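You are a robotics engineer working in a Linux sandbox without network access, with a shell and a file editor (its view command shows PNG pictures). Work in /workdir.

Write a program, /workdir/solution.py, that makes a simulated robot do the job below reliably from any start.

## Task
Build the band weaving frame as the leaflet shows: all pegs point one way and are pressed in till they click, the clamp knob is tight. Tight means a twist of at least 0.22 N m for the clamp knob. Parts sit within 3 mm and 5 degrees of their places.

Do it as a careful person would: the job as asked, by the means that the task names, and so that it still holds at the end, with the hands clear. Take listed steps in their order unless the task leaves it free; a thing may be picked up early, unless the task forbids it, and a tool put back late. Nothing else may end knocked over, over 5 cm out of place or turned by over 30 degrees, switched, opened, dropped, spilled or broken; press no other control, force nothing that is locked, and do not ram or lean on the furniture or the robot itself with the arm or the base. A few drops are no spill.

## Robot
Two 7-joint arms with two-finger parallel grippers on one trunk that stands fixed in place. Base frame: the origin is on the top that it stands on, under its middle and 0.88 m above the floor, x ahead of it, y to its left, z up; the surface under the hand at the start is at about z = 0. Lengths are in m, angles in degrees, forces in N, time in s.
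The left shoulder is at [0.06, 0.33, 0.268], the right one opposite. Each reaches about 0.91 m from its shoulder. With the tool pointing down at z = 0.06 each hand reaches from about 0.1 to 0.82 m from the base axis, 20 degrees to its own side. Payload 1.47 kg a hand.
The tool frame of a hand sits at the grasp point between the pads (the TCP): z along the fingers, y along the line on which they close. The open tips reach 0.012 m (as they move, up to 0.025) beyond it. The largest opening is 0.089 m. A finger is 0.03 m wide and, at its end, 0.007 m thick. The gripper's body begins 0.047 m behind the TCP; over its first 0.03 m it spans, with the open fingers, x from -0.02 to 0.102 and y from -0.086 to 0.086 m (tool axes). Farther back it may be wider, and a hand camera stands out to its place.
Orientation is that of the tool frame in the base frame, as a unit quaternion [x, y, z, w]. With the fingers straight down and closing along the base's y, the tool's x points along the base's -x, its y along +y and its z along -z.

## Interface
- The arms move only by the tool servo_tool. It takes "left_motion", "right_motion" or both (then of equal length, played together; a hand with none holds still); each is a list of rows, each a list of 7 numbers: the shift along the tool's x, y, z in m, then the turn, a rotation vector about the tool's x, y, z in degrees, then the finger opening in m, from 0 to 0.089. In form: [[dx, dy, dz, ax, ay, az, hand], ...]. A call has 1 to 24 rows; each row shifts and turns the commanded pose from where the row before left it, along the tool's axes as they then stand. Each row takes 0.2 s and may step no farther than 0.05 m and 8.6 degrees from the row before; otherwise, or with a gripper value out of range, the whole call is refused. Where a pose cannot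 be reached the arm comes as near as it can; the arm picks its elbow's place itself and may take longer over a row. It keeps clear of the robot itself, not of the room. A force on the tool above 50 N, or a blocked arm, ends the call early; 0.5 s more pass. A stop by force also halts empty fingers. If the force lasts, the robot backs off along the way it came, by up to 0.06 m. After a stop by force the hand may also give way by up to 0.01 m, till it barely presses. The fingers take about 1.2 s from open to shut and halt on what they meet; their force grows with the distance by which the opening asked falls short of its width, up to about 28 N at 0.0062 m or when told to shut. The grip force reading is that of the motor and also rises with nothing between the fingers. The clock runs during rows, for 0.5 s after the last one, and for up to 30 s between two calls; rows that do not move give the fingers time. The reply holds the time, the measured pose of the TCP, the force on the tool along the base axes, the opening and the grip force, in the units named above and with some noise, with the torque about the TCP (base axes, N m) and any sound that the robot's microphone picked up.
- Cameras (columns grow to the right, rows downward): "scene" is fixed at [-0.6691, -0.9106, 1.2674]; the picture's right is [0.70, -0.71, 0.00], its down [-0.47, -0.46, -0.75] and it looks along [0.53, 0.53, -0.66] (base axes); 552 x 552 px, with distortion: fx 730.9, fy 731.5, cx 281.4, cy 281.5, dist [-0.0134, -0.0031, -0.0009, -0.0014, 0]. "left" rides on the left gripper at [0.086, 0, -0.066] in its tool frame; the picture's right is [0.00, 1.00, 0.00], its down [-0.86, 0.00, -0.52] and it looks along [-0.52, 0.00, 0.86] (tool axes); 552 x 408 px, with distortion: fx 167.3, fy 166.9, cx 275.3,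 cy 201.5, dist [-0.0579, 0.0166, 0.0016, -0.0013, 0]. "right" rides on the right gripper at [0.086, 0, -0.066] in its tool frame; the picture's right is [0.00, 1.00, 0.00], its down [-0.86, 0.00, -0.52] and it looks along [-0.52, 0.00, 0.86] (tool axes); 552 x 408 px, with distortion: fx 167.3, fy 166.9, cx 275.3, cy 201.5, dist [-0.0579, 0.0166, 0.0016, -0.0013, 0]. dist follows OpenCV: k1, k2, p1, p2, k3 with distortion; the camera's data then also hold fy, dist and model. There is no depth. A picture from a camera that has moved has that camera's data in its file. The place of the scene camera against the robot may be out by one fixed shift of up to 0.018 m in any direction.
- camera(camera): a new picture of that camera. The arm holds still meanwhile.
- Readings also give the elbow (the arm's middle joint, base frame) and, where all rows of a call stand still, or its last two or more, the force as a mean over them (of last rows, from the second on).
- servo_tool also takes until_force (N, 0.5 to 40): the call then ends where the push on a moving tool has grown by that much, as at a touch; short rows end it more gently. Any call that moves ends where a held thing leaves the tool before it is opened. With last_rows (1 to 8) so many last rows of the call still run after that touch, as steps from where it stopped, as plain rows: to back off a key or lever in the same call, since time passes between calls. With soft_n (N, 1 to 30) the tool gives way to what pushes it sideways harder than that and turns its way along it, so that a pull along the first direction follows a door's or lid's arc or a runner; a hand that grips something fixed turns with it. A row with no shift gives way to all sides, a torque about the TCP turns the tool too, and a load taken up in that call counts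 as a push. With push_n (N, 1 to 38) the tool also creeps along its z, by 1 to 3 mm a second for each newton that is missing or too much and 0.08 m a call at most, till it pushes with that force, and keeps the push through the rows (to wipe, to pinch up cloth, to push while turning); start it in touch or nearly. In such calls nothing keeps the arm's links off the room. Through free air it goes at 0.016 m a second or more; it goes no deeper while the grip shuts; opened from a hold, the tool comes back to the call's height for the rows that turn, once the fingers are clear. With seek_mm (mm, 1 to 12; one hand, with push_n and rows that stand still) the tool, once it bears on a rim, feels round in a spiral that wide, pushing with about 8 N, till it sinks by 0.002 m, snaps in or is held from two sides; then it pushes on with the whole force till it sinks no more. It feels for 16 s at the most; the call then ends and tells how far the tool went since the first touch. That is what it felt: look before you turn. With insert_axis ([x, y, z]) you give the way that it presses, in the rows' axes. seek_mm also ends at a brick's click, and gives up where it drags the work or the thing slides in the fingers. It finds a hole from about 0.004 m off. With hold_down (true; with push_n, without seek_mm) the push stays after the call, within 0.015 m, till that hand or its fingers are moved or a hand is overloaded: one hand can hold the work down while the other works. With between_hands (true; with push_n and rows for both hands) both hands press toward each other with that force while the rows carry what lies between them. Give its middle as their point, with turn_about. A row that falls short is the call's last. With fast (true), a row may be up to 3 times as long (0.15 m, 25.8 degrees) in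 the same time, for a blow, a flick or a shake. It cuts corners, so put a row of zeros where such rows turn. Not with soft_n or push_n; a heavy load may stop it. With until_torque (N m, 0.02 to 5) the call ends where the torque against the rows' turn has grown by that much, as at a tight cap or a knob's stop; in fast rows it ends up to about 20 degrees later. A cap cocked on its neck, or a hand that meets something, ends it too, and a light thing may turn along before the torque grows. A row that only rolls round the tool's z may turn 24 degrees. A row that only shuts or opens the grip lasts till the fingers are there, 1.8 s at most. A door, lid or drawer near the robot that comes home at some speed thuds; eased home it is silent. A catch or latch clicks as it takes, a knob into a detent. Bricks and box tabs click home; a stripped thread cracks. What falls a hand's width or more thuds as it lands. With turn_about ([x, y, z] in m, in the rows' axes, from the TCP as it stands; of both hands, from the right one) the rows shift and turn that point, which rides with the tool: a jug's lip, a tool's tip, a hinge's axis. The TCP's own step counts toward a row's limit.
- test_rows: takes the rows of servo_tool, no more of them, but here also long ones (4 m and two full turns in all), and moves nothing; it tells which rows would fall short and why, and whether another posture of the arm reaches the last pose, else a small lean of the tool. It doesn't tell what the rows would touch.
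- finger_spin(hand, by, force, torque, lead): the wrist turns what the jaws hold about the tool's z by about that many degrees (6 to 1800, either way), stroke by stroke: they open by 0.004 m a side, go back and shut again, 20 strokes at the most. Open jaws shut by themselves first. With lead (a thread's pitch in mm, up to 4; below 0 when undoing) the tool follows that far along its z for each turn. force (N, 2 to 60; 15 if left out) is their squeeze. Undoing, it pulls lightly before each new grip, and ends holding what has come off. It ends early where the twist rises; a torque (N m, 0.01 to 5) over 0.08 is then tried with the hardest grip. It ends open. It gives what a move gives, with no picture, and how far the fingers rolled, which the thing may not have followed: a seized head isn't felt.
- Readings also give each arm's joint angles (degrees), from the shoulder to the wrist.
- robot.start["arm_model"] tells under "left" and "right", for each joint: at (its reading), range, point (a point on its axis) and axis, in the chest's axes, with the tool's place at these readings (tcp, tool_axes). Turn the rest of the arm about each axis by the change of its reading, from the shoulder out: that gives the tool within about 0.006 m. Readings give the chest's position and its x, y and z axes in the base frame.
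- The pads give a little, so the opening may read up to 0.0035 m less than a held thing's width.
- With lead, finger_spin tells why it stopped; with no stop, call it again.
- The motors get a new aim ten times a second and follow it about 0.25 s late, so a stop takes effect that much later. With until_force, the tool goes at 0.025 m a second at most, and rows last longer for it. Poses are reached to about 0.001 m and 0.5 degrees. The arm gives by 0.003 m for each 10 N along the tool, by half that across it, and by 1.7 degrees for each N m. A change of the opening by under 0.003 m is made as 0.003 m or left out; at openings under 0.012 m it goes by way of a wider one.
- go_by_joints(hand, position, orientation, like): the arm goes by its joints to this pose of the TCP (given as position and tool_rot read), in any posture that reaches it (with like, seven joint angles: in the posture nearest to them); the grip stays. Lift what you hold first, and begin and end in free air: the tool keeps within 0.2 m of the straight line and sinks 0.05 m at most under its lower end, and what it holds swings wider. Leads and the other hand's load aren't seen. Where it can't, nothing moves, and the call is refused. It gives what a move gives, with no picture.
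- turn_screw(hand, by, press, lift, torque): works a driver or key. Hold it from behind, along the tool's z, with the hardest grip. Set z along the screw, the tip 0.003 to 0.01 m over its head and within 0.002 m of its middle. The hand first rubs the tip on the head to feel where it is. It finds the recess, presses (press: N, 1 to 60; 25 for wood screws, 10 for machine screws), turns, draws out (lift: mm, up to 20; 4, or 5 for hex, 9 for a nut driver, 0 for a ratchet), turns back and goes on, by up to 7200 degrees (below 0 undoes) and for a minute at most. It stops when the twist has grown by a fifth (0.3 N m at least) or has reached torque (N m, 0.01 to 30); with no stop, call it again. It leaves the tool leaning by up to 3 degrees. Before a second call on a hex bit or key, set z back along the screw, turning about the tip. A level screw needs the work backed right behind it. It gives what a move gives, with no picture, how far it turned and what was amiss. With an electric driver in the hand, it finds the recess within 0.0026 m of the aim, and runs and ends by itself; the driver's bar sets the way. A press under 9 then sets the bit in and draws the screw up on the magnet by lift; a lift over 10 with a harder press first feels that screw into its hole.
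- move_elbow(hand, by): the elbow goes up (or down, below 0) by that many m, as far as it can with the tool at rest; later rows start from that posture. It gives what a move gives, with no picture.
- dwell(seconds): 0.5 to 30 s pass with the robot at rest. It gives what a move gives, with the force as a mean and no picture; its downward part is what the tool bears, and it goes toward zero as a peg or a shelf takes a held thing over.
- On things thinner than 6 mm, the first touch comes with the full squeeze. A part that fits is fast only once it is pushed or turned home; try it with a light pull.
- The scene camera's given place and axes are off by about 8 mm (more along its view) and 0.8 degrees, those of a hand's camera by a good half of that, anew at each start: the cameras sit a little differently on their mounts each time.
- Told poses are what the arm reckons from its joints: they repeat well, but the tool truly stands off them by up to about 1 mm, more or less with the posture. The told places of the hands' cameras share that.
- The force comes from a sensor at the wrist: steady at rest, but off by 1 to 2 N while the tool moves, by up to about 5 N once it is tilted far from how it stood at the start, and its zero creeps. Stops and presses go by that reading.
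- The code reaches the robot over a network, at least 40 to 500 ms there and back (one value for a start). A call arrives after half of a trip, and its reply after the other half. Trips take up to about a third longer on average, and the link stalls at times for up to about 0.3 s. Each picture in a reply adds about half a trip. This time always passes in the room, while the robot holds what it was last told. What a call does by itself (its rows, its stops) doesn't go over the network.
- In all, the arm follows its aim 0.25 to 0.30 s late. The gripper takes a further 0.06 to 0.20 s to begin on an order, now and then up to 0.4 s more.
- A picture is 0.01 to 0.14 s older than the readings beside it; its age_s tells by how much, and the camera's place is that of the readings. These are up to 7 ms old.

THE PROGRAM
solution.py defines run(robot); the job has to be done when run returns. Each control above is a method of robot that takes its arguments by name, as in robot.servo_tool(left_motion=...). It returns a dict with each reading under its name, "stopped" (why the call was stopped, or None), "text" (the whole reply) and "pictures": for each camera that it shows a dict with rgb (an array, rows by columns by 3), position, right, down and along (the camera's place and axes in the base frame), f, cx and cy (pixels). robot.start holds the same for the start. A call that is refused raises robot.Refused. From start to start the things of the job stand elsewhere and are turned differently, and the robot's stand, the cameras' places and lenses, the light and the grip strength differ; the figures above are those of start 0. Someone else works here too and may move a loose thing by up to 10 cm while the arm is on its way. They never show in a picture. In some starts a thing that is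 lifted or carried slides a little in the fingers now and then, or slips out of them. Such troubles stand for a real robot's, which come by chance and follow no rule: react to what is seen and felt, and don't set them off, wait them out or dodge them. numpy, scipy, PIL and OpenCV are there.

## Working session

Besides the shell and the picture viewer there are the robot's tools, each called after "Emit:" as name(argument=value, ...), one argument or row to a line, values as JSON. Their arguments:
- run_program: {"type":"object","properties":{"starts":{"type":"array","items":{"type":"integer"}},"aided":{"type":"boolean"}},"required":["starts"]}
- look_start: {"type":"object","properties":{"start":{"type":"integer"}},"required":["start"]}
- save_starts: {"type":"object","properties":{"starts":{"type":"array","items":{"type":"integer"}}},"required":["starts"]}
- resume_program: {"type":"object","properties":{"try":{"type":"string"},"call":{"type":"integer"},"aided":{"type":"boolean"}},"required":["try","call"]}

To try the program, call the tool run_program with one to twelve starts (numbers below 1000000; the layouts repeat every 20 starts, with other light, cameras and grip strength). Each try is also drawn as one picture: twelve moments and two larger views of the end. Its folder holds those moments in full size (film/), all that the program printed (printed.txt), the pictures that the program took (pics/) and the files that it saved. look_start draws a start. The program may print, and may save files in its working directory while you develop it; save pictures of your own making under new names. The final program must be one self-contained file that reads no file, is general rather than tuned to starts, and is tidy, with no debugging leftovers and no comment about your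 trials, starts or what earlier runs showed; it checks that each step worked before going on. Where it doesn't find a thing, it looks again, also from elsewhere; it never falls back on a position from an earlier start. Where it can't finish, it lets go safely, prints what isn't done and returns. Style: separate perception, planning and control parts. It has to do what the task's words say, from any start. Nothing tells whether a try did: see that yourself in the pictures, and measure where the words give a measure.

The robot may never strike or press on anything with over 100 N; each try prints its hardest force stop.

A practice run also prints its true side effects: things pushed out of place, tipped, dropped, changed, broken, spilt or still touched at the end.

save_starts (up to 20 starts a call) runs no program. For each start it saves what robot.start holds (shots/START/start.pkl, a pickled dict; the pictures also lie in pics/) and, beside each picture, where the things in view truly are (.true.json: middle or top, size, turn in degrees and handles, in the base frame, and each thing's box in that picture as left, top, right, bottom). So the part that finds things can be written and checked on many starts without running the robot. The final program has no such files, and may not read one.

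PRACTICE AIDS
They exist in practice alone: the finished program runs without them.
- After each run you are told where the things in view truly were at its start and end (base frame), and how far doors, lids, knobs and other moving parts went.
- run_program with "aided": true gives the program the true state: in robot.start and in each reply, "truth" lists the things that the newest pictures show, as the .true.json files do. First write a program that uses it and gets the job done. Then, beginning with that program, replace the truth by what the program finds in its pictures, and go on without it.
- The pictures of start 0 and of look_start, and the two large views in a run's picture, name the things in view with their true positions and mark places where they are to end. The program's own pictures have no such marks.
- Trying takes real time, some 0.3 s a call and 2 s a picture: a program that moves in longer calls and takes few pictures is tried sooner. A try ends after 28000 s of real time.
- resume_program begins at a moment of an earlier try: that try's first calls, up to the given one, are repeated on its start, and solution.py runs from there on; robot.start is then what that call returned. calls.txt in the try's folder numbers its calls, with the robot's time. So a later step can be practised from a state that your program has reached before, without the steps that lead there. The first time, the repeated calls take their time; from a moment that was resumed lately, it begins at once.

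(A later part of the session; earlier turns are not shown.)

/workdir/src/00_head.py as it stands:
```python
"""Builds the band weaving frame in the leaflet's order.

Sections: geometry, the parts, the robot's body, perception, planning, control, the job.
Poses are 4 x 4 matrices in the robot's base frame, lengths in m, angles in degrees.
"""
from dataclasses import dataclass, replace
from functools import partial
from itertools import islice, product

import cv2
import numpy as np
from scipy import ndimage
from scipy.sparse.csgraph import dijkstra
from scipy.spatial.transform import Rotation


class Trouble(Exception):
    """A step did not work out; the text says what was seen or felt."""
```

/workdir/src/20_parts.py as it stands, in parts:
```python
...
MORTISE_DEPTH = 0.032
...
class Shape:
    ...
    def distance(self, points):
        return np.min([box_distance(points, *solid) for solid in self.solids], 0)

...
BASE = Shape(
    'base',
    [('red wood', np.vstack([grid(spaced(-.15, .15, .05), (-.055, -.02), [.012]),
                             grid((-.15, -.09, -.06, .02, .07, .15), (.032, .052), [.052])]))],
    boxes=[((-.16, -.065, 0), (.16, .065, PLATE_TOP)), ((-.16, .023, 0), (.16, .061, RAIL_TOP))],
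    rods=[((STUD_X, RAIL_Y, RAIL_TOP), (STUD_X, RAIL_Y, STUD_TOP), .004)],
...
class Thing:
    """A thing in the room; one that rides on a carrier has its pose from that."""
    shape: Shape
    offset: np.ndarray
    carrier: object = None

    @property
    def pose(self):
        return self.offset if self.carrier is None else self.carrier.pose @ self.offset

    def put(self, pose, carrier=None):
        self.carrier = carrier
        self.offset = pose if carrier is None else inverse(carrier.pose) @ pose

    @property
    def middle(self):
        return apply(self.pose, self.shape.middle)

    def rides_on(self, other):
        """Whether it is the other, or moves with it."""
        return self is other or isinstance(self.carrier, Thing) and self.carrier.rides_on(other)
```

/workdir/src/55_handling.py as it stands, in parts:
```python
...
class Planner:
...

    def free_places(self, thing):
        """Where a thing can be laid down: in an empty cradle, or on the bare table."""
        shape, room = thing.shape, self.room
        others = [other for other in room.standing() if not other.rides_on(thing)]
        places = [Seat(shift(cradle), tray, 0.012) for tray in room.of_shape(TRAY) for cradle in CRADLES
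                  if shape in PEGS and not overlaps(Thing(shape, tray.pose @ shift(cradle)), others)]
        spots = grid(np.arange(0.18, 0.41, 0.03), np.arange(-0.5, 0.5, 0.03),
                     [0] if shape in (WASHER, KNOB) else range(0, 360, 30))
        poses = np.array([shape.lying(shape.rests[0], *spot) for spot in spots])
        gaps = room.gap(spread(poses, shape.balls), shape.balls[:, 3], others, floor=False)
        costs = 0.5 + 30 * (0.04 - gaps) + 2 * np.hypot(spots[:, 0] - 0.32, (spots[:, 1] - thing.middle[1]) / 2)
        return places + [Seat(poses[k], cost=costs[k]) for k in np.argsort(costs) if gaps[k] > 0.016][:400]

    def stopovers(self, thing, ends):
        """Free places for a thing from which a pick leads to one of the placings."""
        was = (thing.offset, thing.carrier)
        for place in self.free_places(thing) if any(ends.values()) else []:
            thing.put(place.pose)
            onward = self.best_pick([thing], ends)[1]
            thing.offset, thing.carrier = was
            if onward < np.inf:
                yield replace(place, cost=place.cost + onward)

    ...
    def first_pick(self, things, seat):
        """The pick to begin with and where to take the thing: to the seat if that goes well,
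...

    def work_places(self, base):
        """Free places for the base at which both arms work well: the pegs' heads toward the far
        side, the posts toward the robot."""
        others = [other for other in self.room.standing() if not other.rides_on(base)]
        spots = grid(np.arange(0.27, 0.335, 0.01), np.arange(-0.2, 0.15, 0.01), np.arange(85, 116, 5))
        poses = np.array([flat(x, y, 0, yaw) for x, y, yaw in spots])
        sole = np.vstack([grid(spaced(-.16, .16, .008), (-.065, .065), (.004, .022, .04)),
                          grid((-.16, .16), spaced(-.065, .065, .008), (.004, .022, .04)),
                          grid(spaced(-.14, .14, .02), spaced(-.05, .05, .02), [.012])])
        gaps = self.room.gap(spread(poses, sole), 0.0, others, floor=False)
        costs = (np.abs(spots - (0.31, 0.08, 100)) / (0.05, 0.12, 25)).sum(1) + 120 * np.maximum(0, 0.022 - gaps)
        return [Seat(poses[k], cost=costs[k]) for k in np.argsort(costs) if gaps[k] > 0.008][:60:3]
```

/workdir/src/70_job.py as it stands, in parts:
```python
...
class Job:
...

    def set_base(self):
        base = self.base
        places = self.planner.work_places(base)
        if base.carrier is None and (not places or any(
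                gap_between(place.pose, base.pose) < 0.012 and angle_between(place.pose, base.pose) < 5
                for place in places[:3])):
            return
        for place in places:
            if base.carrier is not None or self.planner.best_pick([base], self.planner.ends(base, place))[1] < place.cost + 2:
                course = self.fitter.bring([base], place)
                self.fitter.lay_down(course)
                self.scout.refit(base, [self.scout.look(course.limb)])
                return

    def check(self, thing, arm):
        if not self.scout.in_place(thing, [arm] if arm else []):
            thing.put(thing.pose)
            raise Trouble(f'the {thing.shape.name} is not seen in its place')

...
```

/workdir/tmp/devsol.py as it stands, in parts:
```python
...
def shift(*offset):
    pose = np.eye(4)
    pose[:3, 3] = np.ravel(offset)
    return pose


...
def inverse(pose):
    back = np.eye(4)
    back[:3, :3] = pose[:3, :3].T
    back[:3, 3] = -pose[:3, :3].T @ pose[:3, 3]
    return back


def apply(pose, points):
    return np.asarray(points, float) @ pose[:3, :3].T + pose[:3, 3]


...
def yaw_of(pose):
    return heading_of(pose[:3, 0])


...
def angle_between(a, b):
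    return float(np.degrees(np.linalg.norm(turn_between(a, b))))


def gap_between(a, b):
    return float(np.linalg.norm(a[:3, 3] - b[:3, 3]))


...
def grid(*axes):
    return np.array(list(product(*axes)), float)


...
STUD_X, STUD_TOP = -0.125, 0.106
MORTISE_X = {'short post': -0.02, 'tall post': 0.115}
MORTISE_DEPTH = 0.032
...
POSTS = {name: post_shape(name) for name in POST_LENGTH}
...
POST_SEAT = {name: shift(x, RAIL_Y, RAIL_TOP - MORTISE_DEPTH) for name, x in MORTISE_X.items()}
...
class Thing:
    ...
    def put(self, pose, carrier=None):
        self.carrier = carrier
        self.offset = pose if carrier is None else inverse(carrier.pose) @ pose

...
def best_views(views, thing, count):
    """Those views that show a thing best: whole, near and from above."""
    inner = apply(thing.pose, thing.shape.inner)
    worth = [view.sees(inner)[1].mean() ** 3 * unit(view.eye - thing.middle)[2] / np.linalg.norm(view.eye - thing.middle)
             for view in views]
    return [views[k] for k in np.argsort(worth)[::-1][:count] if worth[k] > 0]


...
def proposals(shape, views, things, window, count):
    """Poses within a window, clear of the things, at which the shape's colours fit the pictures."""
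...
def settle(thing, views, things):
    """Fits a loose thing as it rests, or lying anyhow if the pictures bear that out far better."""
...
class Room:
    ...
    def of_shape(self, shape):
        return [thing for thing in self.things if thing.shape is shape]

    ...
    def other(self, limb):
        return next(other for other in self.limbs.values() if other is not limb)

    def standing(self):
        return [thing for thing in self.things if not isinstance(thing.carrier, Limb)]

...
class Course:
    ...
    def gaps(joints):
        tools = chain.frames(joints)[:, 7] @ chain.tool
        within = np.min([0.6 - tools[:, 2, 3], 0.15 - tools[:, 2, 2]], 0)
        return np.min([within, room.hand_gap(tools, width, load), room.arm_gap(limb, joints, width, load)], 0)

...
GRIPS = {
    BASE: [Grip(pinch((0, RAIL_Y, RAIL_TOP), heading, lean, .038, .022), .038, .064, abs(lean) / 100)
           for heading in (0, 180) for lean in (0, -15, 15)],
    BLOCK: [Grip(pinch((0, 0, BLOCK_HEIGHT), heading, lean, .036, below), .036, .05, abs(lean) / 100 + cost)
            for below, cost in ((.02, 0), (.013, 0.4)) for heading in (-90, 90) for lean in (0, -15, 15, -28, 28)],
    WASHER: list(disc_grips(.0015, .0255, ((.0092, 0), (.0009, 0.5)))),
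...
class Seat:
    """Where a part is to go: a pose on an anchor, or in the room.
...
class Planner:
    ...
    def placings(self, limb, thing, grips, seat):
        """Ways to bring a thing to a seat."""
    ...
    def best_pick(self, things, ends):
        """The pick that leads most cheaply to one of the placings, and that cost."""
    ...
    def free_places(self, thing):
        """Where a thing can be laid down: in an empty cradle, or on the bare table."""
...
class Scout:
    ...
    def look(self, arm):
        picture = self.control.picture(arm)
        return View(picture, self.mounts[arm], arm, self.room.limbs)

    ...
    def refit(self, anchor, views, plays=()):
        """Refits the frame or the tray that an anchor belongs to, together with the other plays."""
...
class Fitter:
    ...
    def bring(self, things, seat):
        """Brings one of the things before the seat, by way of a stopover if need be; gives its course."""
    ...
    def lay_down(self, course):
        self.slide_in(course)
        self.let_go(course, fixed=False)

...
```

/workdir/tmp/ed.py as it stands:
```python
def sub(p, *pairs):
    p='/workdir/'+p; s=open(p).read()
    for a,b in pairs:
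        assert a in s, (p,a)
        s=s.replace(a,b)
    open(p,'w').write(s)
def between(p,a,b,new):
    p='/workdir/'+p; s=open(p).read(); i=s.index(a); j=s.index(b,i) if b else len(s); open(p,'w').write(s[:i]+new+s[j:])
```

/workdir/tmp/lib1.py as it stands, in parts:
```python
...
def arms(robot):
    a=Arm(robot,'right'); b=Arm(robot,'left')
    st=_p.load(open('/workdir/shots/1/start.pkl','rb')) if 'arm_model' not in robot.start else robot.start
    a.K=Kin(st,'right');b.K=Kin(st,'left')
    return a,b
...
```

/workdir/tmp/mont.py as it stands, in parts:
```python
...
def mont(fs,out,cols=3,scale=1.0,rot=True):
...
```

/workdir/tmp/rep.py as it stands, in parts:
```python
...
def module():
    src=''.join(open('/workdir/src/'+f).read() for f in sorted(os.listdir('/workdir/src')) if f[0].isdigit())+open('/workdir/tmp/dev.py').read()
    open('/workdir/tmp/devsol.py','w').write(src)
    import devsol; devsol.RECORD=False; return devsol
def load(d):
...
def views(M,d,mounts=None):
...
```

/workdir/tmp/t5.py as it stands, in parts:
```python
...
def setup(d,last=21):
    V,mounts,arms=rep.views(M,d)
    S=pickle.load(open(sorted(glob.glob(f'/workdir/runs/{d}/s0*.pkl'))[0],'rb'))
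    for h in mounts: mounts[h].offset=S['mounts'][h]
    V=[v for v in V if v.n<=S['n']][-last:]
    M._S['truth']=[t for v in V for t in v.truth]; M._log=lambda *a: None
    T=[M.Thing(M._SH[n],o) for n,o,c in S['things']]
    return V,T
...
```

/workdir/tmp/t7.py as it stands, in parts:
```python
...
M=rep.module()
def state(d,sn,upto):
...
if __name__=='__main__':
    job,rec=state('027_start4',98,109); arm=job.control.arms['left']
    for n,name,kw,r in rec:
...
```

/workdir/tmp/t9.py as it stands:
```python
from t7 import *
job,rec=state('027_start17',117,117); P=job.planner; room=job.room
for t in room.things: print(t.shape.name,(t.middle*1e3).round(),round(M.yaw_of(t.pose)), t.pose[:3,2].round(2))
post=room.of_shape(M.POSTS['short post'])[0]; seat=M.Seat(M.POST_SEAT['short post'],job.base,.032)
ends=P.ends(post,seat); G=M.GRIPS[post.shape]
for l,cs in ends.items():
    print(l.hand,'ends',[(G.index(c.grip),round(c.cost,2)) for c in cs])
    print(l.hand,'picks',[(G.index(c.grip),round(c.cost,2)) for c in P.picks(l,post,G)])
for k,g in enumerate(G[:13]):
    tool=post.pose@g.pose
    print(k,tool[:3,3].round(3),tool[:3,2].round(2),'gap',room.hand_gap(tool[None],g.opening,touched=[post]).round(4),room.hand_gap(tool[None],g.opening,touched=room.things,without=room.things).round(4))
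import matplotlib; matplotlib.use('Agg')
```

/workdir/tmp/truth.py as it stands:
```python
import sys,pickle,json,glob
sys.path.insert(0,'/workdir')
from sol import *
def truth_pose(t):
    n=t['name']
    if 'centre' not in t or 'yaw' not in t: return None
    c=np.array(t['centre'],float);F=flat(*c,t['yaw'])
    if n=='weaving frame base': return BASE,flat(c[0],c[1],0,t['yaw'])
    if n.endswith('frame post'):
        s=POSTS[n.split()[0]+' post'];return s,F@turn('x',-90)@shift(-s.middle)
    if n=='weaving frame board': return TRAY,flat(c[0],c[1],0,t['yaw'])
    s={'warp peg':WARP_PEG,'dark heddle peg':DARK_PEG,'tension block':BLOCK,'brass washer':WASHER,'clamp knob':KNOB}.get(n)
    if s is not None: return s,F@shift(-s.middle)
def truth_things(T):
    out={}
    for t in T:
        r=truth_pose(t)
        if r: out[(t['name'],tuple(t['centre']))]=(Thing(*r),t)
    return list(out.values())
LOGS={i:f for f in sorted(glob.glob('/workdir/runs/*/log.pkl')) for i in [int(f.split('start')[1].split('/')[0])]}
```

```bash
cd /workdir/tmp; sed -i 's/^import matplotlib.*//; s/^from t7 import \*/from t7 import *\nnp.set_printoptions(precision=4)/' t9.py; cat >> t9.py <<'EOF'
h=room.clutter.heights; o=room.clutter.ORIGIN
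i0,i1=int((.05-o[0])/.008),int((.42-o[0])/.008); j0,j1=int((-.40-o[1])/.008),int((-.1-o[1])/.008)
for i in range(i1,i0,-1): print(f'{o[0]+i*.008:.3f}',' '.join(f'{int(v*100):2d}' if v else ' .' for v in h[i,j1:j0:-1]))
EOF
python3 t9.py 2>&1 | tail -62
```

```text
right ends [(41, np.float64(0.01)), (40, np.float64(0.01)), (39, np.float64(0.01)), (43, np.float64(0.01)), (15, np.float64(0.01)), (42, np.float64(0.02)), (14, np.float64(0.02)), (13, np.float64(0.03)), (17, np.float64(0.04)), (19, np.float64(0.04)), (45, np.float64(0.06)), (18, np.float64(0.07)), (25, np.float64(0.07)), (44, np.float64(0.12)), (51, np.float64(0.14)), (28, np.float64(0.19)), (27, np.float64(0.66)), (26, np.float64(0.88))]
right picks [(8, np.float64(0.82)), (7, np.float64(2.44)), (10, np.float64(2.44))]
0 [ 0.254 -0.205  0.029] [-0.7  -0.1  -0.71] gap [-0.0171] [0.0045]
1 [ 0.257 -0.204  0.028] [-0.81 -0.12 -0.57] gap [-0.027] [0.0042]
2 [ 0.259 -0.204  0.026] [-0.87 -0.13 -0.47] gap [-0.0322] [0.0038]
3 [ 0.225 -0.209  0.03 ] [-0.42 -0.06 -0.91] gap [-0.0084] [0.0044]
4 [ 0.229 -0.209  0.03 ] [-0.58 -0.09 -0.81] gap [-0.0178] [0.0045]
5 [ 0.223 -0.209  0.029] [-0.34 -0.05 -0.94] gap [-0.0128] [0.0043]
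6 [ 0.226 -0.209  0.03 ] [-0.48 -0.07 -0.88] gap [-0.0108] [0.0045]
7 [ 0.188 -0.215  0.026] [ 0. -0. -1.] gap [0.0032] [0.0032]
8 [ 0.198 -0.213  0.03 ] [-0.42 -0.06 -0.91] gap [0.0044] [0.0044]
9 [ 0.178 -0.216  0.03 ] [ 0.42  0.06 -0.91] gap [0.0044] [0.0044]
10 [ 0.188 -0.215  0.026] [ 0. -0. -1.] gap [0.0032] [0.0032]
11 [ 0.178 -0.216  0.03 ] [ 0.42  0.06 -0.91] gap [0.0044] [0.0044]
12 [ 0.198 -0.213  0.03 ] [-0.42 -0.06 -0.91] gap [-0.0187] [0.0044]
0.420  .  .  .  .  .  .  .  .  .  .  .  .  .  .  .  .  .  .  .  .  .  .  .  .  .  .  .  .  .  .  .  .  .  .  .  .  .
0.412  .  .  .  .  .  .  .  .  .  .  .  .  .  .  .  .  .  2  2  2  2  .  .  .  .  .  .  .  .  .  .  .  .  .  .  .  .
0.404  .  .  .  .  .  .  .  .  .  .  .  .  .  .  .  .  .  3  3  3  2  .  .  .  .  .  .  .  .  .  .  .  .  .  .  .  .
0.396  .  .  .  .  .  .  .  .  .  .  .  .  .  .  .  .  3  3  3  3  3  2  .  .  .  .  .  .  .  .  .  .  .  .  .  .  .
0.388  .  .  .  .  .  .  .  .  .  .  .  .  .  .  .  .  3  3  3  3  3  2  .  .  .  .  .  .  .  .  .  .  .  .  .  .  .
0.380  .  .  .  .  .  .  .  .  .  .  .  .  .  .  .  .  3  3  3  3  3  2  .  .  .  .  .  .  .  .  .  .  .  .  .  .  .
0.372  .  .  .  .  .  .  .  .  .  .  .  .  .  .  .  .  .  3  3  3  2  .  .  .  .  .  .  .  .  .  .  .  .  .  .  .  .
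0.364  .  .  .  .  .  .  .  .  .  .  .  .  .  .  .  .  .  .  .  .  .  .  .  .  .  .  .  .  .  .  .  .  .  .  .  .  .
0.356  .  .  .  .  .  .  .  .  .  .  .  .  .  .  .  .  .  .  .  .  .  .  .  .  .  .  .  .  .  .  .  .  .  .  .  .  .
0.348  .  .  .  .  .  .  .  .  .  .  .  .  .  .  .  .  .  .  .  .  .  .  .  .  .  .  .  .  .  .  .  .  .  .  .  .  .
0.340  .  .  .  .  .  .  .  .  .  .  .  .  .  .  .  .  .  .  .  .  .  .  .  .  .  .  .  .  .  .  .  .  .  .  .  .  .
0.332  .  .  .  .  .  .  .  .  .  .  .  .  .  .  .  .  .  .  .  .  .  .  .  .  .  .  .  .  .  .  .  .  .  .  .  .  .
0.324  .  .  .  .  .  .  .  .  .  .  .  .  .  .  .  .  .  .  .  .  .  .  .  .  .  .  .  .  .  .  .  .  .  .  .  .  .
0.316  .  .  .  .  .  .  .  .  .  .  .  .  .  .  .  .  .  .  .  .  .  .  .  .  .  .  .  .  .  .  .  .  .  .  .  .  .
0.308  .  .  .  .  .  .  .  .  .  .  .  .  .  .  .  .  .  .  .  .  .  .  .  .  .  .  .  .  .  .  .  .  .  .  .  .  .
0.300  .  .  .  .  .  .  .  .  .  .  .  .  .  .  .  .  .  .  .  .  .  .  .  .  .  .  .  .  .  .  .  .  .  .  .  .  .
0.292  .  .  .  .  .  .  .  .  .  .  .  .  .  .  .  .  .  .  .  .  .  .  .  .  .  .  .  .  .  .  .  .  .  .  .  .  .
0.284  .  .  .  .  .  .  .  .  .  .  .  .  .  .  .  .  .  .  .  .  .  .  .  .  .  .  .  .  .  .  .  .  .  .  .  .  .
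0.276  .  .  .  .  .  .  .  .  .  .  .  .  .  .  .  .  .  .  .  .  .  .  .  .  .  .  .  .  .  .  .  .  .  .  .  .  .
0.268  .  .  .  .  .  .  .  .  .  .  .  .  .  .  .  .  .  .  .  .  .  .  .  .  .  .  .  .  .  .  .  .  .  .  .  .  .
0.260  .  .  .  .  .  .  .  .  .  .  .  .  .  .  .  .  .  .  .  .  .  .  .  .  .  .  .  .  .  .  .  .  .  .  .  .  .
0.252  .  .  .  .  .  .  .  .  .  .  .  .  .  .  .  .  .  .  .  .  .  .  .  .  .  .  .  .  .  .  .  .  .  .  .  .  .
0.244  .  .  .  .  .  .  .  .  .  .  .  .  .  .  .  .  .  .  .  .  .  .  .  .  .  .  .  .  .  .  .  .  .  .  .  .  .
0.236  .  .  .  .  .  .  .  .  .  .  .  .  .  .  .  .  .  .  .  .  .  .  .  .  .  .  .  .  .  .  .  .  .  .  .  .  .
0.228  .  .  .  .  .  .  .  .  .  .  .  .  .  .  .  .  .  .  .  .  .  .  .  .  .  .  .  .  .  .  .  .  .  .  .  .  .
0.220  .  .  .  .  .  .  .  .  .  .  .  .  .  .  .  .  .  .  .  .  .  .  .  .  .  .  .  .  .  .  .  .  .  .  .  .  .
0.212  .  .  .  .  .  .  .  .  .  .  .  .  .  .  .  .  .  .  .  .  .  .  .  .  .  .  .  .  .  .  .  .  .  .  .  .  .
0.204  .  .  .  .  .  .  .  .  .  .  .  .  .  .  .  .  .  .  .  .  .  .  .  .  .  .  .  .  .  .  .  .  .  .  .  .  .
0.196  .  .  .  .  .  .  .  .  .  .  .  .  .  .  .  .  .  .  .  .  .  .  .  .  .  .  .  .  .  .  .  .  .  .  .  .  .
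0.188  .  .  .  .  .  .  .  .  .  .  .  .  .  .  .  .  .  .  .  .  .  .  .  .  .  .  .  .  .  .  .  .  .  .  .  .  .
0.180  .  .  .  .  .  .  .  .  .  .  .  .  .  .  .  .  .  .  .  .  .  .  .  .  .  .  .  .  .  .  .  .  .  .  .  .  .
0.172  .  .  .  .  .  .  .  .  .  .  .  .  .  .  .  .  .  .  .  .  .  .  .  .  .  .  .  .  .  .  .  .  .  .  .  .  .
0.164  .  .  .  .  .  .  .  .  .  .  .  .  .  .  .  .  .  .  .  .  .  .  .  .  .  .  .  .  .  .  .  .  .  .  .  .  .
0.156  .  .  .  .  .  .  .  .  .  .  .  .  .  .  .  .  .  .  .  .  .  .  .  .  .  .  .  .  .  .  .  .  .  .  .  .  .
0.148  .  .  .  .  .  .  .  .  .  .  .  .  .  .  .  .  .  .  .  .  .  .  .  .  .  .  .  .  .  .  .  .  .  .  .  .  .
0.140  .  .  .  .  .  .  .  .  .  .  .  .  .  .  .  .  .  .  .  .  .  .  .  .  .  .  .  .  .  .  .  .  .  .  .  .  .
0.132  .  .  .  .  .  .  .  .  .  .  .  .  .  .  .  .  .  .  .  .  .  .  .  .  .  .  .  .  .  .  .  .  .  .  .  .  .
0.124  .  .  .  .  .  .  .  .  .  .  .  .  .  .  .  .  .  .  .  .  .  .  .  .  .  .  .  .  .  .  .  .  .  .  .  .  .
0.116  .  .  .  .  .  .  .  .  .  .  .  .  .  .  .  .  .  .  .  .  .  .  .  .  .  .  .  .  5  4  4  .  .  .  .  .  .
0.108  .  .  .  .  .  .  .  .  .  .  .  .  .  .  .  .  .  .  .  .  .  .  .  .  .  . 28 28  8  8  7  6  4  4  .  .  .
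0.100  .  .  .  .  .  .  .  .  .  .  .  .  .  .  .  .  .  .  .  .  .  .  .  . 15 28 28 28 28 28 28 28  7  5  4  .  .
0.092  .  .  .  .  .  .  .  .  .  .  .  .  .  .  .  .  .  .  .  .  .  .  .  8 28 28 28 28 28 28 28 28 28 28  6  4  .
0.084  .  .  .  .  .  .  .  .  .  .  .  .  .  .  .  .  .  .  .  .  .  .  .  . 28 28 28 28 28 28 28 28 28 28 28  5  4
0.076  .  .  .  .  .  .  .  .  .  .  .  .  .  .  .  .  .  .  .  .  .  .  .  . 28 28 28 28 28 28 28 28 28 28 28  6  4
0.068  .  .  .  .  .  .  .  .  .  .  .  .  .  .  .  .  .  .  .  .  .  .  . 28 28 28 28 28 28 28 28 28 28 28 28  8  5
0.060  .  .  .  .  .  .  .  .  .  .  .  .  .  .  .  .  .  .  .  .  .  .  . 28 28 28 28 28 28 28 28 28 28 28 28 28  4
0.052  .  .  .  .  .  .  .  .  .  .  .  .  .  .  .  .  .  .  .  .  .  .  . 28 28 28 28 28 28 28 28 28 28 28 28 28  4
```

```bash
cd /workdir/tmp; cat ed.py; cat > t10.py <<'EOF'
from t7 import *
job,rec=state('027_start17',117,117); P=job.planner; room=job.room
post=room.of_shape(M.POSTS['short post'])[0]; seat=M.Seat(M.POST_SEAT['short post'],job.base,.032)
ends=P.ends(post,seat); G=M.GRIPS[post.shape]
fp=P.free_places(post); print(len(fp))
R=job.control.arms['right']
t0=time.time()
for p in fp[:400:8]:
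    pl=P.placings(R,post,[G[8],G[7],G[10]],p)
    was=(post.offset,post.carrier); post.put(p.pose); on=P.best_pick([post],ends)[1]; post.offset,post.carrier=was
    print((M.apply(p.pose,post.shape.middle)*1e3).round(),round(M.yaw_of(p.pose)),round(p.cost,2),[(G.index(c.grip),round(float(c.cost),2)) for c in pl],round(on,2))
print(time.time()-t0)
EOF
python3 t10.py 2>&1 | tail -62
```

```text
def sub(p, *pairs):
    p='/workdir/'+p; s=open(p).read()
    for a,b in pairs:
        assert a in s, (p,a)
        s=s.replace(a,b)
    open(p,'w').write(s)
def between(p,a,b,new):
    p='/workdir/'+p; s=open(p).read(); i=s.index(a); j=s.index(b,i) if b else len(s); open(p,'w').write(s[:i]+new+s[j:])
54
[ 210. -170.   10.] 30 0.72 [(8, 0.74), (7, 1.51), (10, 1.51)] inf
[ 180. -140.   10.] 30 0.79 [(8, 0.84), (7, 1.49), (10, 1.49)] inf
[ 180. -200.   10.] 30 1.07 [(8, 1.31), (7, 2.59), (10, 3.07)] inf
[ 210. -200.   10.] -150 1.13 [(8, 2.09), (10, 2.29), (7, 2.29)] inf
[ 210. -200.   10.] 0 1.23 [(8, 1.42), (10, 2.39), (7, 2.94)] inf
[ 210. -260.   10.] -90 1.37 [(8, 2.16), (10, 3.53), (7, 3.72)] inf
[ 180. -110.   10.] 0 1.46 [(10, 1.62), (7, 1.62), (8, 2.0)] inf
0.3797616958618164
```

```bash
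cd /workdir/tmp; ls; cat plan.py; python3 - <<'EOF'
import json,glob
for s in range(20):
    T={}
    for f in glob.glob(f'/workdir/shots/{s}/pics/*.true.json'):
        for t in json.load(open(f)) if isinstance(json.load(open(f)),list) else json.load(open(f))['things']:
            T[t['name']]=t
    g=lambda n: (n in T) and ([round(v*1e3) for v in T[n].get('centre',T[n].get('top'))],T[n].get('yaw'),T[n].get('tilt'))
    print(s,'blk',g('tension block'),'tray',g('weaving frame board'),'S',g('short frame post'),'T',g('tall frame post'),'B',g('weaving frame base'))
EOF
```

```text
a.png
b.png
b1.py
b2.py
c.png
cache.py
cm.py
col.py
dbg.py
dbg2.py
dev.py
devsol.py
ed.py
exp.py
g1.py
geo.py
k1.py
k2.py
kin.py
lay.py
leaf.png
lg.sh
lib0.py
lib1.py
m1.py
m2.py
m3.py
m_left0.png
m_left1.png
m_right0.png
m_right1.png
m_scene0.png
m_scene1.png
m_scene2.png
m_scene3.png
meas.py
mont.py
p0.txt
p1.pkl
p1.txt
p2.pkl
p3.pkl
plan.py
pt.py
rep
rep.py
scene0.pkl
scene1.pkl
scene17.pkl
scene7.pkl
scene9.pkl
study.py
study2.py
study3.py
t1.py
t10.py
t2.py
t3.py
t4.py
t5.py
t6.py
t7.py
t8.py
t9.py
truth.py
x1.py
import sys,time; sys.path.insert(0,'/workdir/tmp')
from truth import *
np.set_printoptions(precision=3,suppress=True,linewidth=200)
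SH={s.name:s for s in [BASE,*POSTS.values(),WARP_PEG,DARK_PEG,BLOCK,WASHER,KNOB,TRAY,LEAFLET]}
def scene(i):
    H,things=pickle.load(open(f'/workdir/tmp/scene{i}.pkl','rb'));st=pickle.load(open(f'/workdir/shots/{i%20}/start.pkl','rb'))
    limbs={}
    for h in HANDS:
        ch=Chain(st,h);limbs[h]=Limb(ch,REST.copy(),WIDEST,ch.pose(REST))
    room=Room(limbs);room.clutter.heights=H
    room.things=[Thing(SH[n],p) for n,p in things]
    if i==17:
        lf=room.things[0];room.clutter.heights[(room.clutter.points[:,:,0,0]<0.62)&(room.clutter.points[:,:,0,0]>.4)&(abs(room.clutter.points[:,:,0,1]-.045)<.23)]=0;lf.put(shift(0,.1,0)@lf.pose)
    return room,Planner(room),limbs
def desc(c):
    t=c.poses[-1];return f'{c.limb.hand[0]} c{c.cost:.2f} z{t[:3,2].round(2)} q{c.joints[-1].round().astype(int)}'
def gi(th,c): return GRIPS[th.shape].index(c.grip) if c.grip in GRIPS[th.shape] else -1
def bring(P,ths,seat):
    th=ths[0]
    for k in range(3):
        t0=time.time()
        try: pick,place=P.first_pick(ths,seat)
        except Trouble as e: print('  TROUBLE',e,round(time.time()-t0,1));break
        th=pick.thing;th.put(th.pose,pick.limb)
        pl=P.onward(th,pick.grip,[place])
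        print(f'  {th.shape.name} g{gi(th,pick)} pick {desc(pick)} -> {"seat" if place is seat else place.pose[:2,3]} {desc(pl)} {time.time()-t0:.1f}s')
        if place is seat:
            if seat.needs_backing: b=P.backings(pl);print('      back',len(b),desc(b[0]))
            break
        th.put(place.pose)
    th.put(seat.pose,seat.anchor)
if __name__=='__main__':
  for i in map(int,sys.argv[1:]):
    print('==',i);room,P,limbs=scene(i)
    by=room.of_shape
    base=by(BASE)[0];t0=time.time();W=P.work_places(base)
    print('base',base.pose[:2,3],round(yaw_of(base.pose)),'->',[(w.pose[:2,3],round(yaw_of(w.pose))) for w in W[:2]],[l.pose[:3,3] for l in limbs.values()])
    bring(P,[base],W[0])
    posts={n:by(s)[0] for n,s in POSTS.items()}
    for n,p in posts.items(): bring(P,[p],Seat(POST_SEAT[n],base,.032))
    for n,p in posts.items():
        for k,h in enumerate(HOLES[n]):
            sh=DARK_PEG if (n,k)==('short post',1) else WARP_PEG
            bring(P,[t for t in by(sh) if t.carrier is None],Seat(peg_seat(h),p,.014,.003,(0,-1,0)))
    bring(P,by(BLOCK),Seat(BLOCK_SEAT,base,.0445))
    bring(P,by(WASHER),Seat(WASHER_SEAT,base,.0205,.0095))
    bring(P,by(KNOB),Seat(KNOB_SEAT,base,.0175,.0065))
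    by(KNOB)[0].put(base.pose@KNOB_SEAT@shift(0,0,.0065),base);t0=time.time();c,sw=P.strokes(by(KNOB)[0]);print('  strokes',sw,desc(c),c.joints[2].round(),round(time.time()-t0,1))
0 blk ([319, 110, 27], -74.0, 10) tray False S ([244, -337, 10], -86.0, 0) T ([242, -415, 10], -99.0, 0) B ([266, -122, 53], 118.0, 0)
1 blk ([314, 216, 31], -89.0, 0) tray False S ([208, -236, 10], -83.0, 0) T ([275, -324, 10], -81.0, 0) B ([280, -25, 53], 82.0, 0)
2 blk ([315, 324, 31], -85.0, 0) tray False S ([231, -134, 10], -92.0, 0) T ([237, -216, 10], -94.0, 0) B ([300, 75, 53], -103.0, 0)
3 blk ([314, 322, 31], -87.0, 0) tray False S ([244, -128, 10], -92.0, 0) T ([233, -215, 10], -99.0, 0) B ([320, 78, 53], -83.0, 0)
4 blk ([314, 309, 31], -86.0, 0) tray False S ([199, -160, 10], 95.0, 0) T ([249, -233, 10], -96.0, 0) B ([249, 60, 53], 124.0, 0)
5 blk ([309, 317, 31], -82.0, 0) tray False S ([206, -124, 10], 106.0, 0) T ([172, -239, 10], -92.0, 0) B ([238, 122, 53], 4.0, 0)
6 blk ([323, 110, 31], -90.0, 0) tray False S ([254, -342, 10], -94.0, 0) T ([264, -432, 10], -100.0, 0) B ([234, -124, 53], -80.0, 0)
7 blk ([323, 210, 31], -90.0, 0) tray False S ([232, -229, 10], -106.0, 0) T ([258, -333, 10], -91.0, 0) B ([236, -36, 53], 162.0, 0)
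8 blk ([323, 310, 31], -90.0, 0) tray False S ([173, -125, 10], -95.0, 0) T ([175, -230, 10], -102.0, 0) B ([248, 89, 53], 164.0, 0)
9 blk ([323, 110, 31], -90.0, 0) tray False S ([254, -342, 10], -88.0, 0) T ([254, -426, 10], -80.0, 0) B ([263, -127, 53], -103.0, 0)
10 blk ([313, 203, 31], -90.0, 0) tray False S ([174, -227, 10], -92.0, 0) T ([298, -341, 10], -87.0, 0) B ([248, -66, 53], 180.0, 0)
11 blk ([320, 104, 31], -89.0, 0) tray False S ([246, -363, 10], -90.0, 0) T ([273, -425, 10], -91.0, 0) B ([304, -131, 53], -74.0, 0)
12 blk ([322, 203, 31], -90.0, 0) tray False S ([202, -208, 10], 101.0, 0) T ([309, -325, 10], -91.0, 0) B ([240, -27, 53], 172.0, 0)
13 blk ([309, 319, 31], -93.0, 0) tray False S ([179, -146, 10], -94.0, 0) T ([275, -244, 10], -92.0, 0) B ([257, 58, 53], 94.0, 0)
14 blk ([329, 317, 27], 90.0, 0) tray False S ([242, -145, 10], -85.0, 0) T ([213, -235, 10], -97.0, 0) B ([284, 63, 53], -85.0, 0)
15 blk ([323, 310, 31], -90.0, 0) tray False S ([230, -155, 10], -89.0, 0) T ([220, -227, 10], -93.0, 0) B ([239, 64, 53], -119.0, 0)
16 blk ([317, 317, 31], -91.0, 0) tray False S ([184, -149, 10], -93.0, 0) T ([220, -237, 10], -85.0, 0) B ([246, 53, 53], -176.0, 0)
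17 blk ([316, 124, 18], 38.0, 10) tray False S ([187, -215, 10], -82.0, 0) T ([270, -325, 10], -82.0, 0) B ([244, -68, 53], 0.0, 0)
18 blk ([326, 284, 27], 81.0, 0) tray False S ([208, -114, 10], 93.0, 0) T ([215, -201, 10], -77.0, 0) B ([248, 100, 53], 5.0, 0)
19 blk ([314, 219, 31], -89.0, 0) tray False S ([223, -270, 10], -90.0, 0) T ([322, -341, 10], -85.0, 0) B ([276, -29, 53], -102.0, 0)
```

```bash
cd /workdir/tmp; cat > e1.py <<'EOF'
from ed import *
sub('src/00_head.py',("from dataclasses import","from contextlib import contextmanager\nfrom dataclasses import"))
sub('src/20_parts.py',('''    @property
    def middle(self):
        return apply(self.pose, self.shape.middle)
''','''    @contextmanager
    def supposed_at(self, pose):
        was = self.offset, self.carrier
        self.put(pose)
        try:
            yield
        finally:
            self.offset, self.carrier = was

    @property
    def middle(self):
        return apply(self.pose, self.shape.middle)
'''))
sub('src/55_handling.py',('''        was = (thing.offset, thing.carrier)
        for place in self.free_places(thing) if any(ends.values()) else []:
            thing.put(place.pose)
            onward = self.best_pick([thing], ends)[1]
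            thing.offset, thing.carrier = was
''','''        for place in self.free_places(thing) if any(ends.values()) else []:
            with thing.supposed_at(place.pose):
                onward = self.best_pick([thing], ends)[1]
'''),
('''    def free_places(self, thing):
        """Where a thing can be laid down: in an empty cradle, or on the bare table."""
        shape, room = thing.shape, self.room
        others = [other for other in room.standing() if not other.rides_on(thing)]
''','''    def moving_cost(self, thing, seat):
        return self.best_pick([thing], self.ends(thing, seat))[1]

    def free_places(self, thing, reserved=()):
        """Where a thing can be laid down: in an empty cradle, or on the bare table."""
        shape, room = thing.shape, self.room
        others = [other for other in room.standing() if not other.rides_on(thing)] + list(reserved)
'''),
('''    def work_places(self, base):
''','''    def work_places(self, base, without=()):
'''),
('''        others = [other for other in self.room.standing() if not other.rides_on(base)]
        spots = grid(np.arange(0.27''','''        others = [other for other in self.room.standing() if not other.rides_on(base) and other not in without]
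        spots = grid(np.arange(0.27'''),
('''if gaps[k] > 0.008][:60:3]
''','''if gaps[k] > 0.008][:60:3]

    def work_place(self, base):
        """The best of these for bringing the base there and the posts into it; None if that is where it stands."""
        short, tall = (self.room.of_shape(shape)[0] for shape in POSTS.values())
        seats = [Seat(seat, base, MORTISE_DEPTH) for seat in POST_SEAT.values()]
        best, least = None, np.inf
        for place in self.work_places(base):
            if place.cost + 1.2 > least:
                break
            there = gap_between(place.pose, base.pose) < 0.012 and angle_between(place.pose, base.pose) < 5
            cost = place.cost - 0.3 if there else self.moving_cost(base, place)
            with base.supposed_at(base.pose if there else place.pose):
                cost += min(3.5, self.moving_cost(short, seats[0]))
                with short.supposed_at(seats[0].pose):
                    cost += min(3.5, self.moving_cost(tall, seats[1]))
            if cost < least:
                best, least = None if there else place, cost
        return best

    def clearings(self, base):
        """Small parts that lie on the table where the base is wanted, each with a place to take it to."""
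        small = [thing for thing in self.room.standing() if thing.shape.size < 0.15 and thing.carrier is None]
        for wanted in self.work_places(base, small)[:1]:
            for thing in small:
                if BASE.distance(apply(inverse(wanted.pose), thing.middle * (1, 1, 0))) < 0.025:
                    places = self.free_places(thing, [Thing(BASE, shift(0, y, 0) @ wanted.pose) for y in (-0.04, 0.04)])
                    yield from islice(((thing, place) for place in places[:60]
                                       if self.moving_cost(thing, place) < place.cost + 2), 1)
'''))
between('src/70_job.py','    def set_base(self):','    def check(self','''    def set_base(self):
        base, fitter = self.base, self.fitter
        for thing, place in self.planner.clearings(base):
            fitter.lay_down(fitter.bring([thing], place))
        place = self.planner.work_places(base)[0] if base.carrier else self.planner.work_place(base)
        if place is not None:
            course = fitter.bring([base], place)
            fitter.lay_down(course)
            self.scout.refit(base, [self.scout.look(course.limb)])

''')
EOF
python3 e1.py; cat > t9.py <<'EOF'
from t7 import *
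for d,sn in (('027_start17',91),('027_start1',None),('027_start4',None)):
    sn=sn or int(sorted(glob.glob(f'/workdir/runs/{d}/s0*.pkl'))[0][-8:-4])
    job,rec=state(d,sn,sn); P=job.planner; room=job.room; t0=time.time()
    for th,pl in P.clearings(job.base):
        print(th.shape.name,th.middle*1e3,'->',M.apply(pl.pose,th.shape.middle)*1e3,M.yaw_of(pl.pose),time.time()-t0); th.put(pl.pose)
    w=P.work_place(job.base); print(d,job.base.pose[:2,3]*1e3,M.yaw_of(job.base.pose),'->',w and (w.pose[:2,3]*1e3,M.yaw_of(w.pose),w.cost),time.time()-t0)
    if w: job.base.put(w.pose)
    for n in M.POSTS:
        p=room.of_shape(M.POSTS[n])[0]; s=M.Seat(M.POST_SEAT[n],job.base,.032); P.first_pick([p],s); p.put(s.pose,job.base)
EOF
python3 t9.py 2>&1 | tail -40
```

```text
tension block [316.6 125.3  16.9] -> [180.  70.  19.] 29.999999999999996 2.1137936115264893
027_start17 [244.8 -66.8] -0.24487224734308777 -> (array([320., -40.]), 105.00000000000001, np.float64(2.087222599448965)) 22.398777961730957
Traceback (most recent call last):
  File "/workdir/tmp/t9.py", line 10, in <module>
    p=room.of_shape(M.POSTS[n])[0]; s=M.Seat(M.POST_SEAT[n],job.base,.032); P.first_pick([p],s); p.put(s.pose,job.base)
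                                                                            ~~~~~~~~~~~~^^^^^^^
  File "/workdir/tmp/devsol.py", line 2321, in g
    try: r = f(self, *a, **k)
             ~^^^^^^^^^^^^^^^
  File "/workdir/tmp/devsol.py", line 1464, in first_pick
    raise Trouble(f'no hand can bring the {things[0].shape.name} to its place')
devsol.Trouble: no hand can bring the short post to its place
```

```bash
cd /workdir/tmp; cat t4.py; grep -A16 'survey ->' ../runs/027_start17/log.txt | grep leaflet; for r in 027_start1 027_start4 026_start0 025_start14 025_start18; do grep -A16 'survey ->' ../runs/$r/log.txt | grep leaflet | head -1; done; grep take_stock ../runs/027_start17/log.txt | head; ls ../runs/027_start17/pics | head -12; cat mont.py
```

```text
import rep,numpy as np,sys,time
M=rep.module()
for d in sys.argv[1:]:
    V,mounts,arms=rep.views(M,d); import pickle,glob
    S=pickle.load(open(sorted(glob.glob(f'/workdir/runs/{d}/s0*.pkl'))[0],'rb'))
    for h in mounts: mounts[h].offset=S['mounts'][h]
    V=[v for v in V if v.n<=S['n']][-21:]
    V=[v for v in V if [t['centre'] for t in v.truth if t['name']=='weaving frame base'][:1] in ([],[t['centre'] for t in V[-5].truth if t['name']=='weaving frame base'][:1])]
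    M._S['truth']=[t for v in V for t in v.truth]
    class C: pass
    c=C(); c.arms=arms; c.room=M.Room(arms); sc=M.Scout(c,None); sc.calibrated=True
    M._log=lambda *a: None; M._S['job']=c; c.surveyed=False
    t0=time.time(); print(d,len(V),[s.name for s in sc.take_stock(M.STOCK,V)],round(time.time()-t0))
    for t in c.room.things:
        e=M.evidence(t,M.best_views(V,t,3),c.room.things); near=M.best_views(V,t,3)
        rv=sorted([round(M.evidence(r,near,[o for o in c.room.things if o is not t]).weight) for r in M.lookalikes(t)])[::-1][:3]
        print('  ',M._err(t),f'{e.agreement:.2f} w{e.weight:.0f}',rv)
                leaflet@[597  96 133]
                leaflet@[511  44 133] [15.6s]
                leaflet@[511  45 133] [13.5s]
                leaflet@[511  45 133] [12.2s]
                leaflet@[511  45 134] [11.9s]
                leaflet@[510  45 135] [11.8s]
                leaflet@[510  45 135] [12.0s]
                leaflet@[512  50 132]
                leaflet@[513 143 132]
                leaflet@[511 144 133]
                leaflet@[513 143 132]
  25     42   take_stock -> missing [] views 5 [0.3s]
  25     42   take_stock -> missing [] views 5 [0.0s]
  58     97   take_stock -> missing [] views 13 [7.9s]
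  91    164   take_stock -> missing [] views 17 [13.8s]
 141    282   take_stock -> missing [] views 5 [0.2s]
 141    282   take_stock -> missing [] views 5 [0.1s]
 141    282   take_stock -> missing [] views 5 [1.0s]
 191    367   take_stock -> missing [] views 13 [3.5s]
 316    608   take_stock -> missing [] views 5 [0.3s]
 316    608   take_stock -> missing [] views 5 [0.3s]
000_left.json
000_left.png
000_right.json
000_right.png
000_scene.json
000_scene.png
010_right.json
010_right.png
015_right.json
015_right.png
018_right.json
018_right.png
import sys,glob,cv2,numpy as np
def mont(fs,out,cols=3,scale=1.0,rot=True):
    ims=[]
    for f in fs:
        im=cv2.imread(f) if isinstance(f,str) else f
        if rot and im.shape[0]==408: im=im[::-1,::-1].copy()
        if scale!=1: im=cv2.resize(im,None,fx=scale,fy=scale,interpolation=cv2.INTER_CUBIC)
        if isinstance(f,str): cv2.putText(im,f.split('/')[-1][:-4],(5,18),0,0.6,(0,255,255),2)
        ims.append(im)
    H=max(i.shape[0] for i in ims);W=max(i.shape[1] for i in ims)
    rows=(len(ims)+cols-1)//cols
    M=np.zeros((rows*H,cols*W,3),np.uint8)
    for k,im in enumerate(ims): M[k//cols*H:k//cols*H+im.shape[0],k%cols*W:k%cols*W+im.shape[1]]=im
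    cv2.imwrite(out,M)
if __name__=='__main__':
    mont(sys.argv[3:],sys.argv[1],int(sys.argv[2]),rot=False)
```

```bash
cd /workdir/tmp; cat > t11.py <<'EOF'
import rep,numpy as np,sys,time,pickle,glob,cv2
from mont import mont
M=rep.module(); d='027_start17'
V,mounts,arms=rep.views(M,d); S=pickle.load(open(f'/workdir/runs/{d}/s0091.pkl','rb'))
for h in mounts: mounts[h].offset=S['mounts'][h]
V=[v for v in V if v.n<=58]
base=M.Thing(M.BASE,S['things'][0][1])
for p in M.proposals(M.LEAFLET,V,[base],M.BEHIND_THE_BENCH,8):
    t=M.Thing(M.LEAFLET,p); near=M.best_views(V,t,3); m0=(t.middle*1e3).round(); y0=M.yaw_of(p)
    e=M.settle(t,near,[base]); print(m0,round(y0),'->',(t.middle*1e3).round(),round(M.yaw_of(t.pose)),e,round(e.agreement,2),round(e.weight),[v.n for v in near])
ims=[]
for v in V[:6]:
    im=v.rgb[:,:,::-1].copy(); ims.append(im)
mont(ims,'a.png',3)
EOF
python3 t11.py
```

```text
[482.  84. 133.] 102 -> [478.  83. 133.] 100 Evidence(sought=17, found=7, closeness=5.286573378879827, colour=0.7980495095252991) 0.41 -5 [14, 16, 12]
[554.  12. 133.] 132 -> [555. -11. 133.] 130 Evidence(sought=83, found=35, closeness=27.761429243875625, colour=0.6746242642402649) 0.37 -19 [14, 12, 16]
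[494.   0. 133.] 114 -> [498.   7. 133.] 115 Evidence(sought=90, found=29, closeness=21.74081755624345, colour=0.833341658115387) 0.32 -39 [14, 12, 16]
[602. 102. 133.] 60 -> [606.  95. 133.] 57 Evidence(sought=38, found=24, closeness=20.178874269437916, colour=0.7917699217796326) 0.63 2 [14, 58, 38]
[446.   0. 133.] 102 -> [446.  -6. 133.] 101 Evidence(sought=110, found=44, closeness=34.291353142761125, colour=0.7383275032043457) 0.38 -31 [14, 12, 16]
[530. -84. 133.] 132 -> [533. -80. 133.] 132 Evidence(sought=98, found=45, closeness=32.03820561932741, colour=0.7004122138023376) 0.41 -24 [14, 30, 12]
[512. 156. 133.] 78 -> [513. 162. 133.] 76 Evidence(sought=22, found=4, closeness=3.9914871848442344, colour=0.6543651223182678) 0.16 -9 [14, 49, 30]
[416. 390. 133.] 102 -> [417. 386. 133.] 102 Evidence(sought=77, found=26, closeness=20.72026943706784, colour=0.5281913876533508) 0.25 -19 [16, 14, 25]
```

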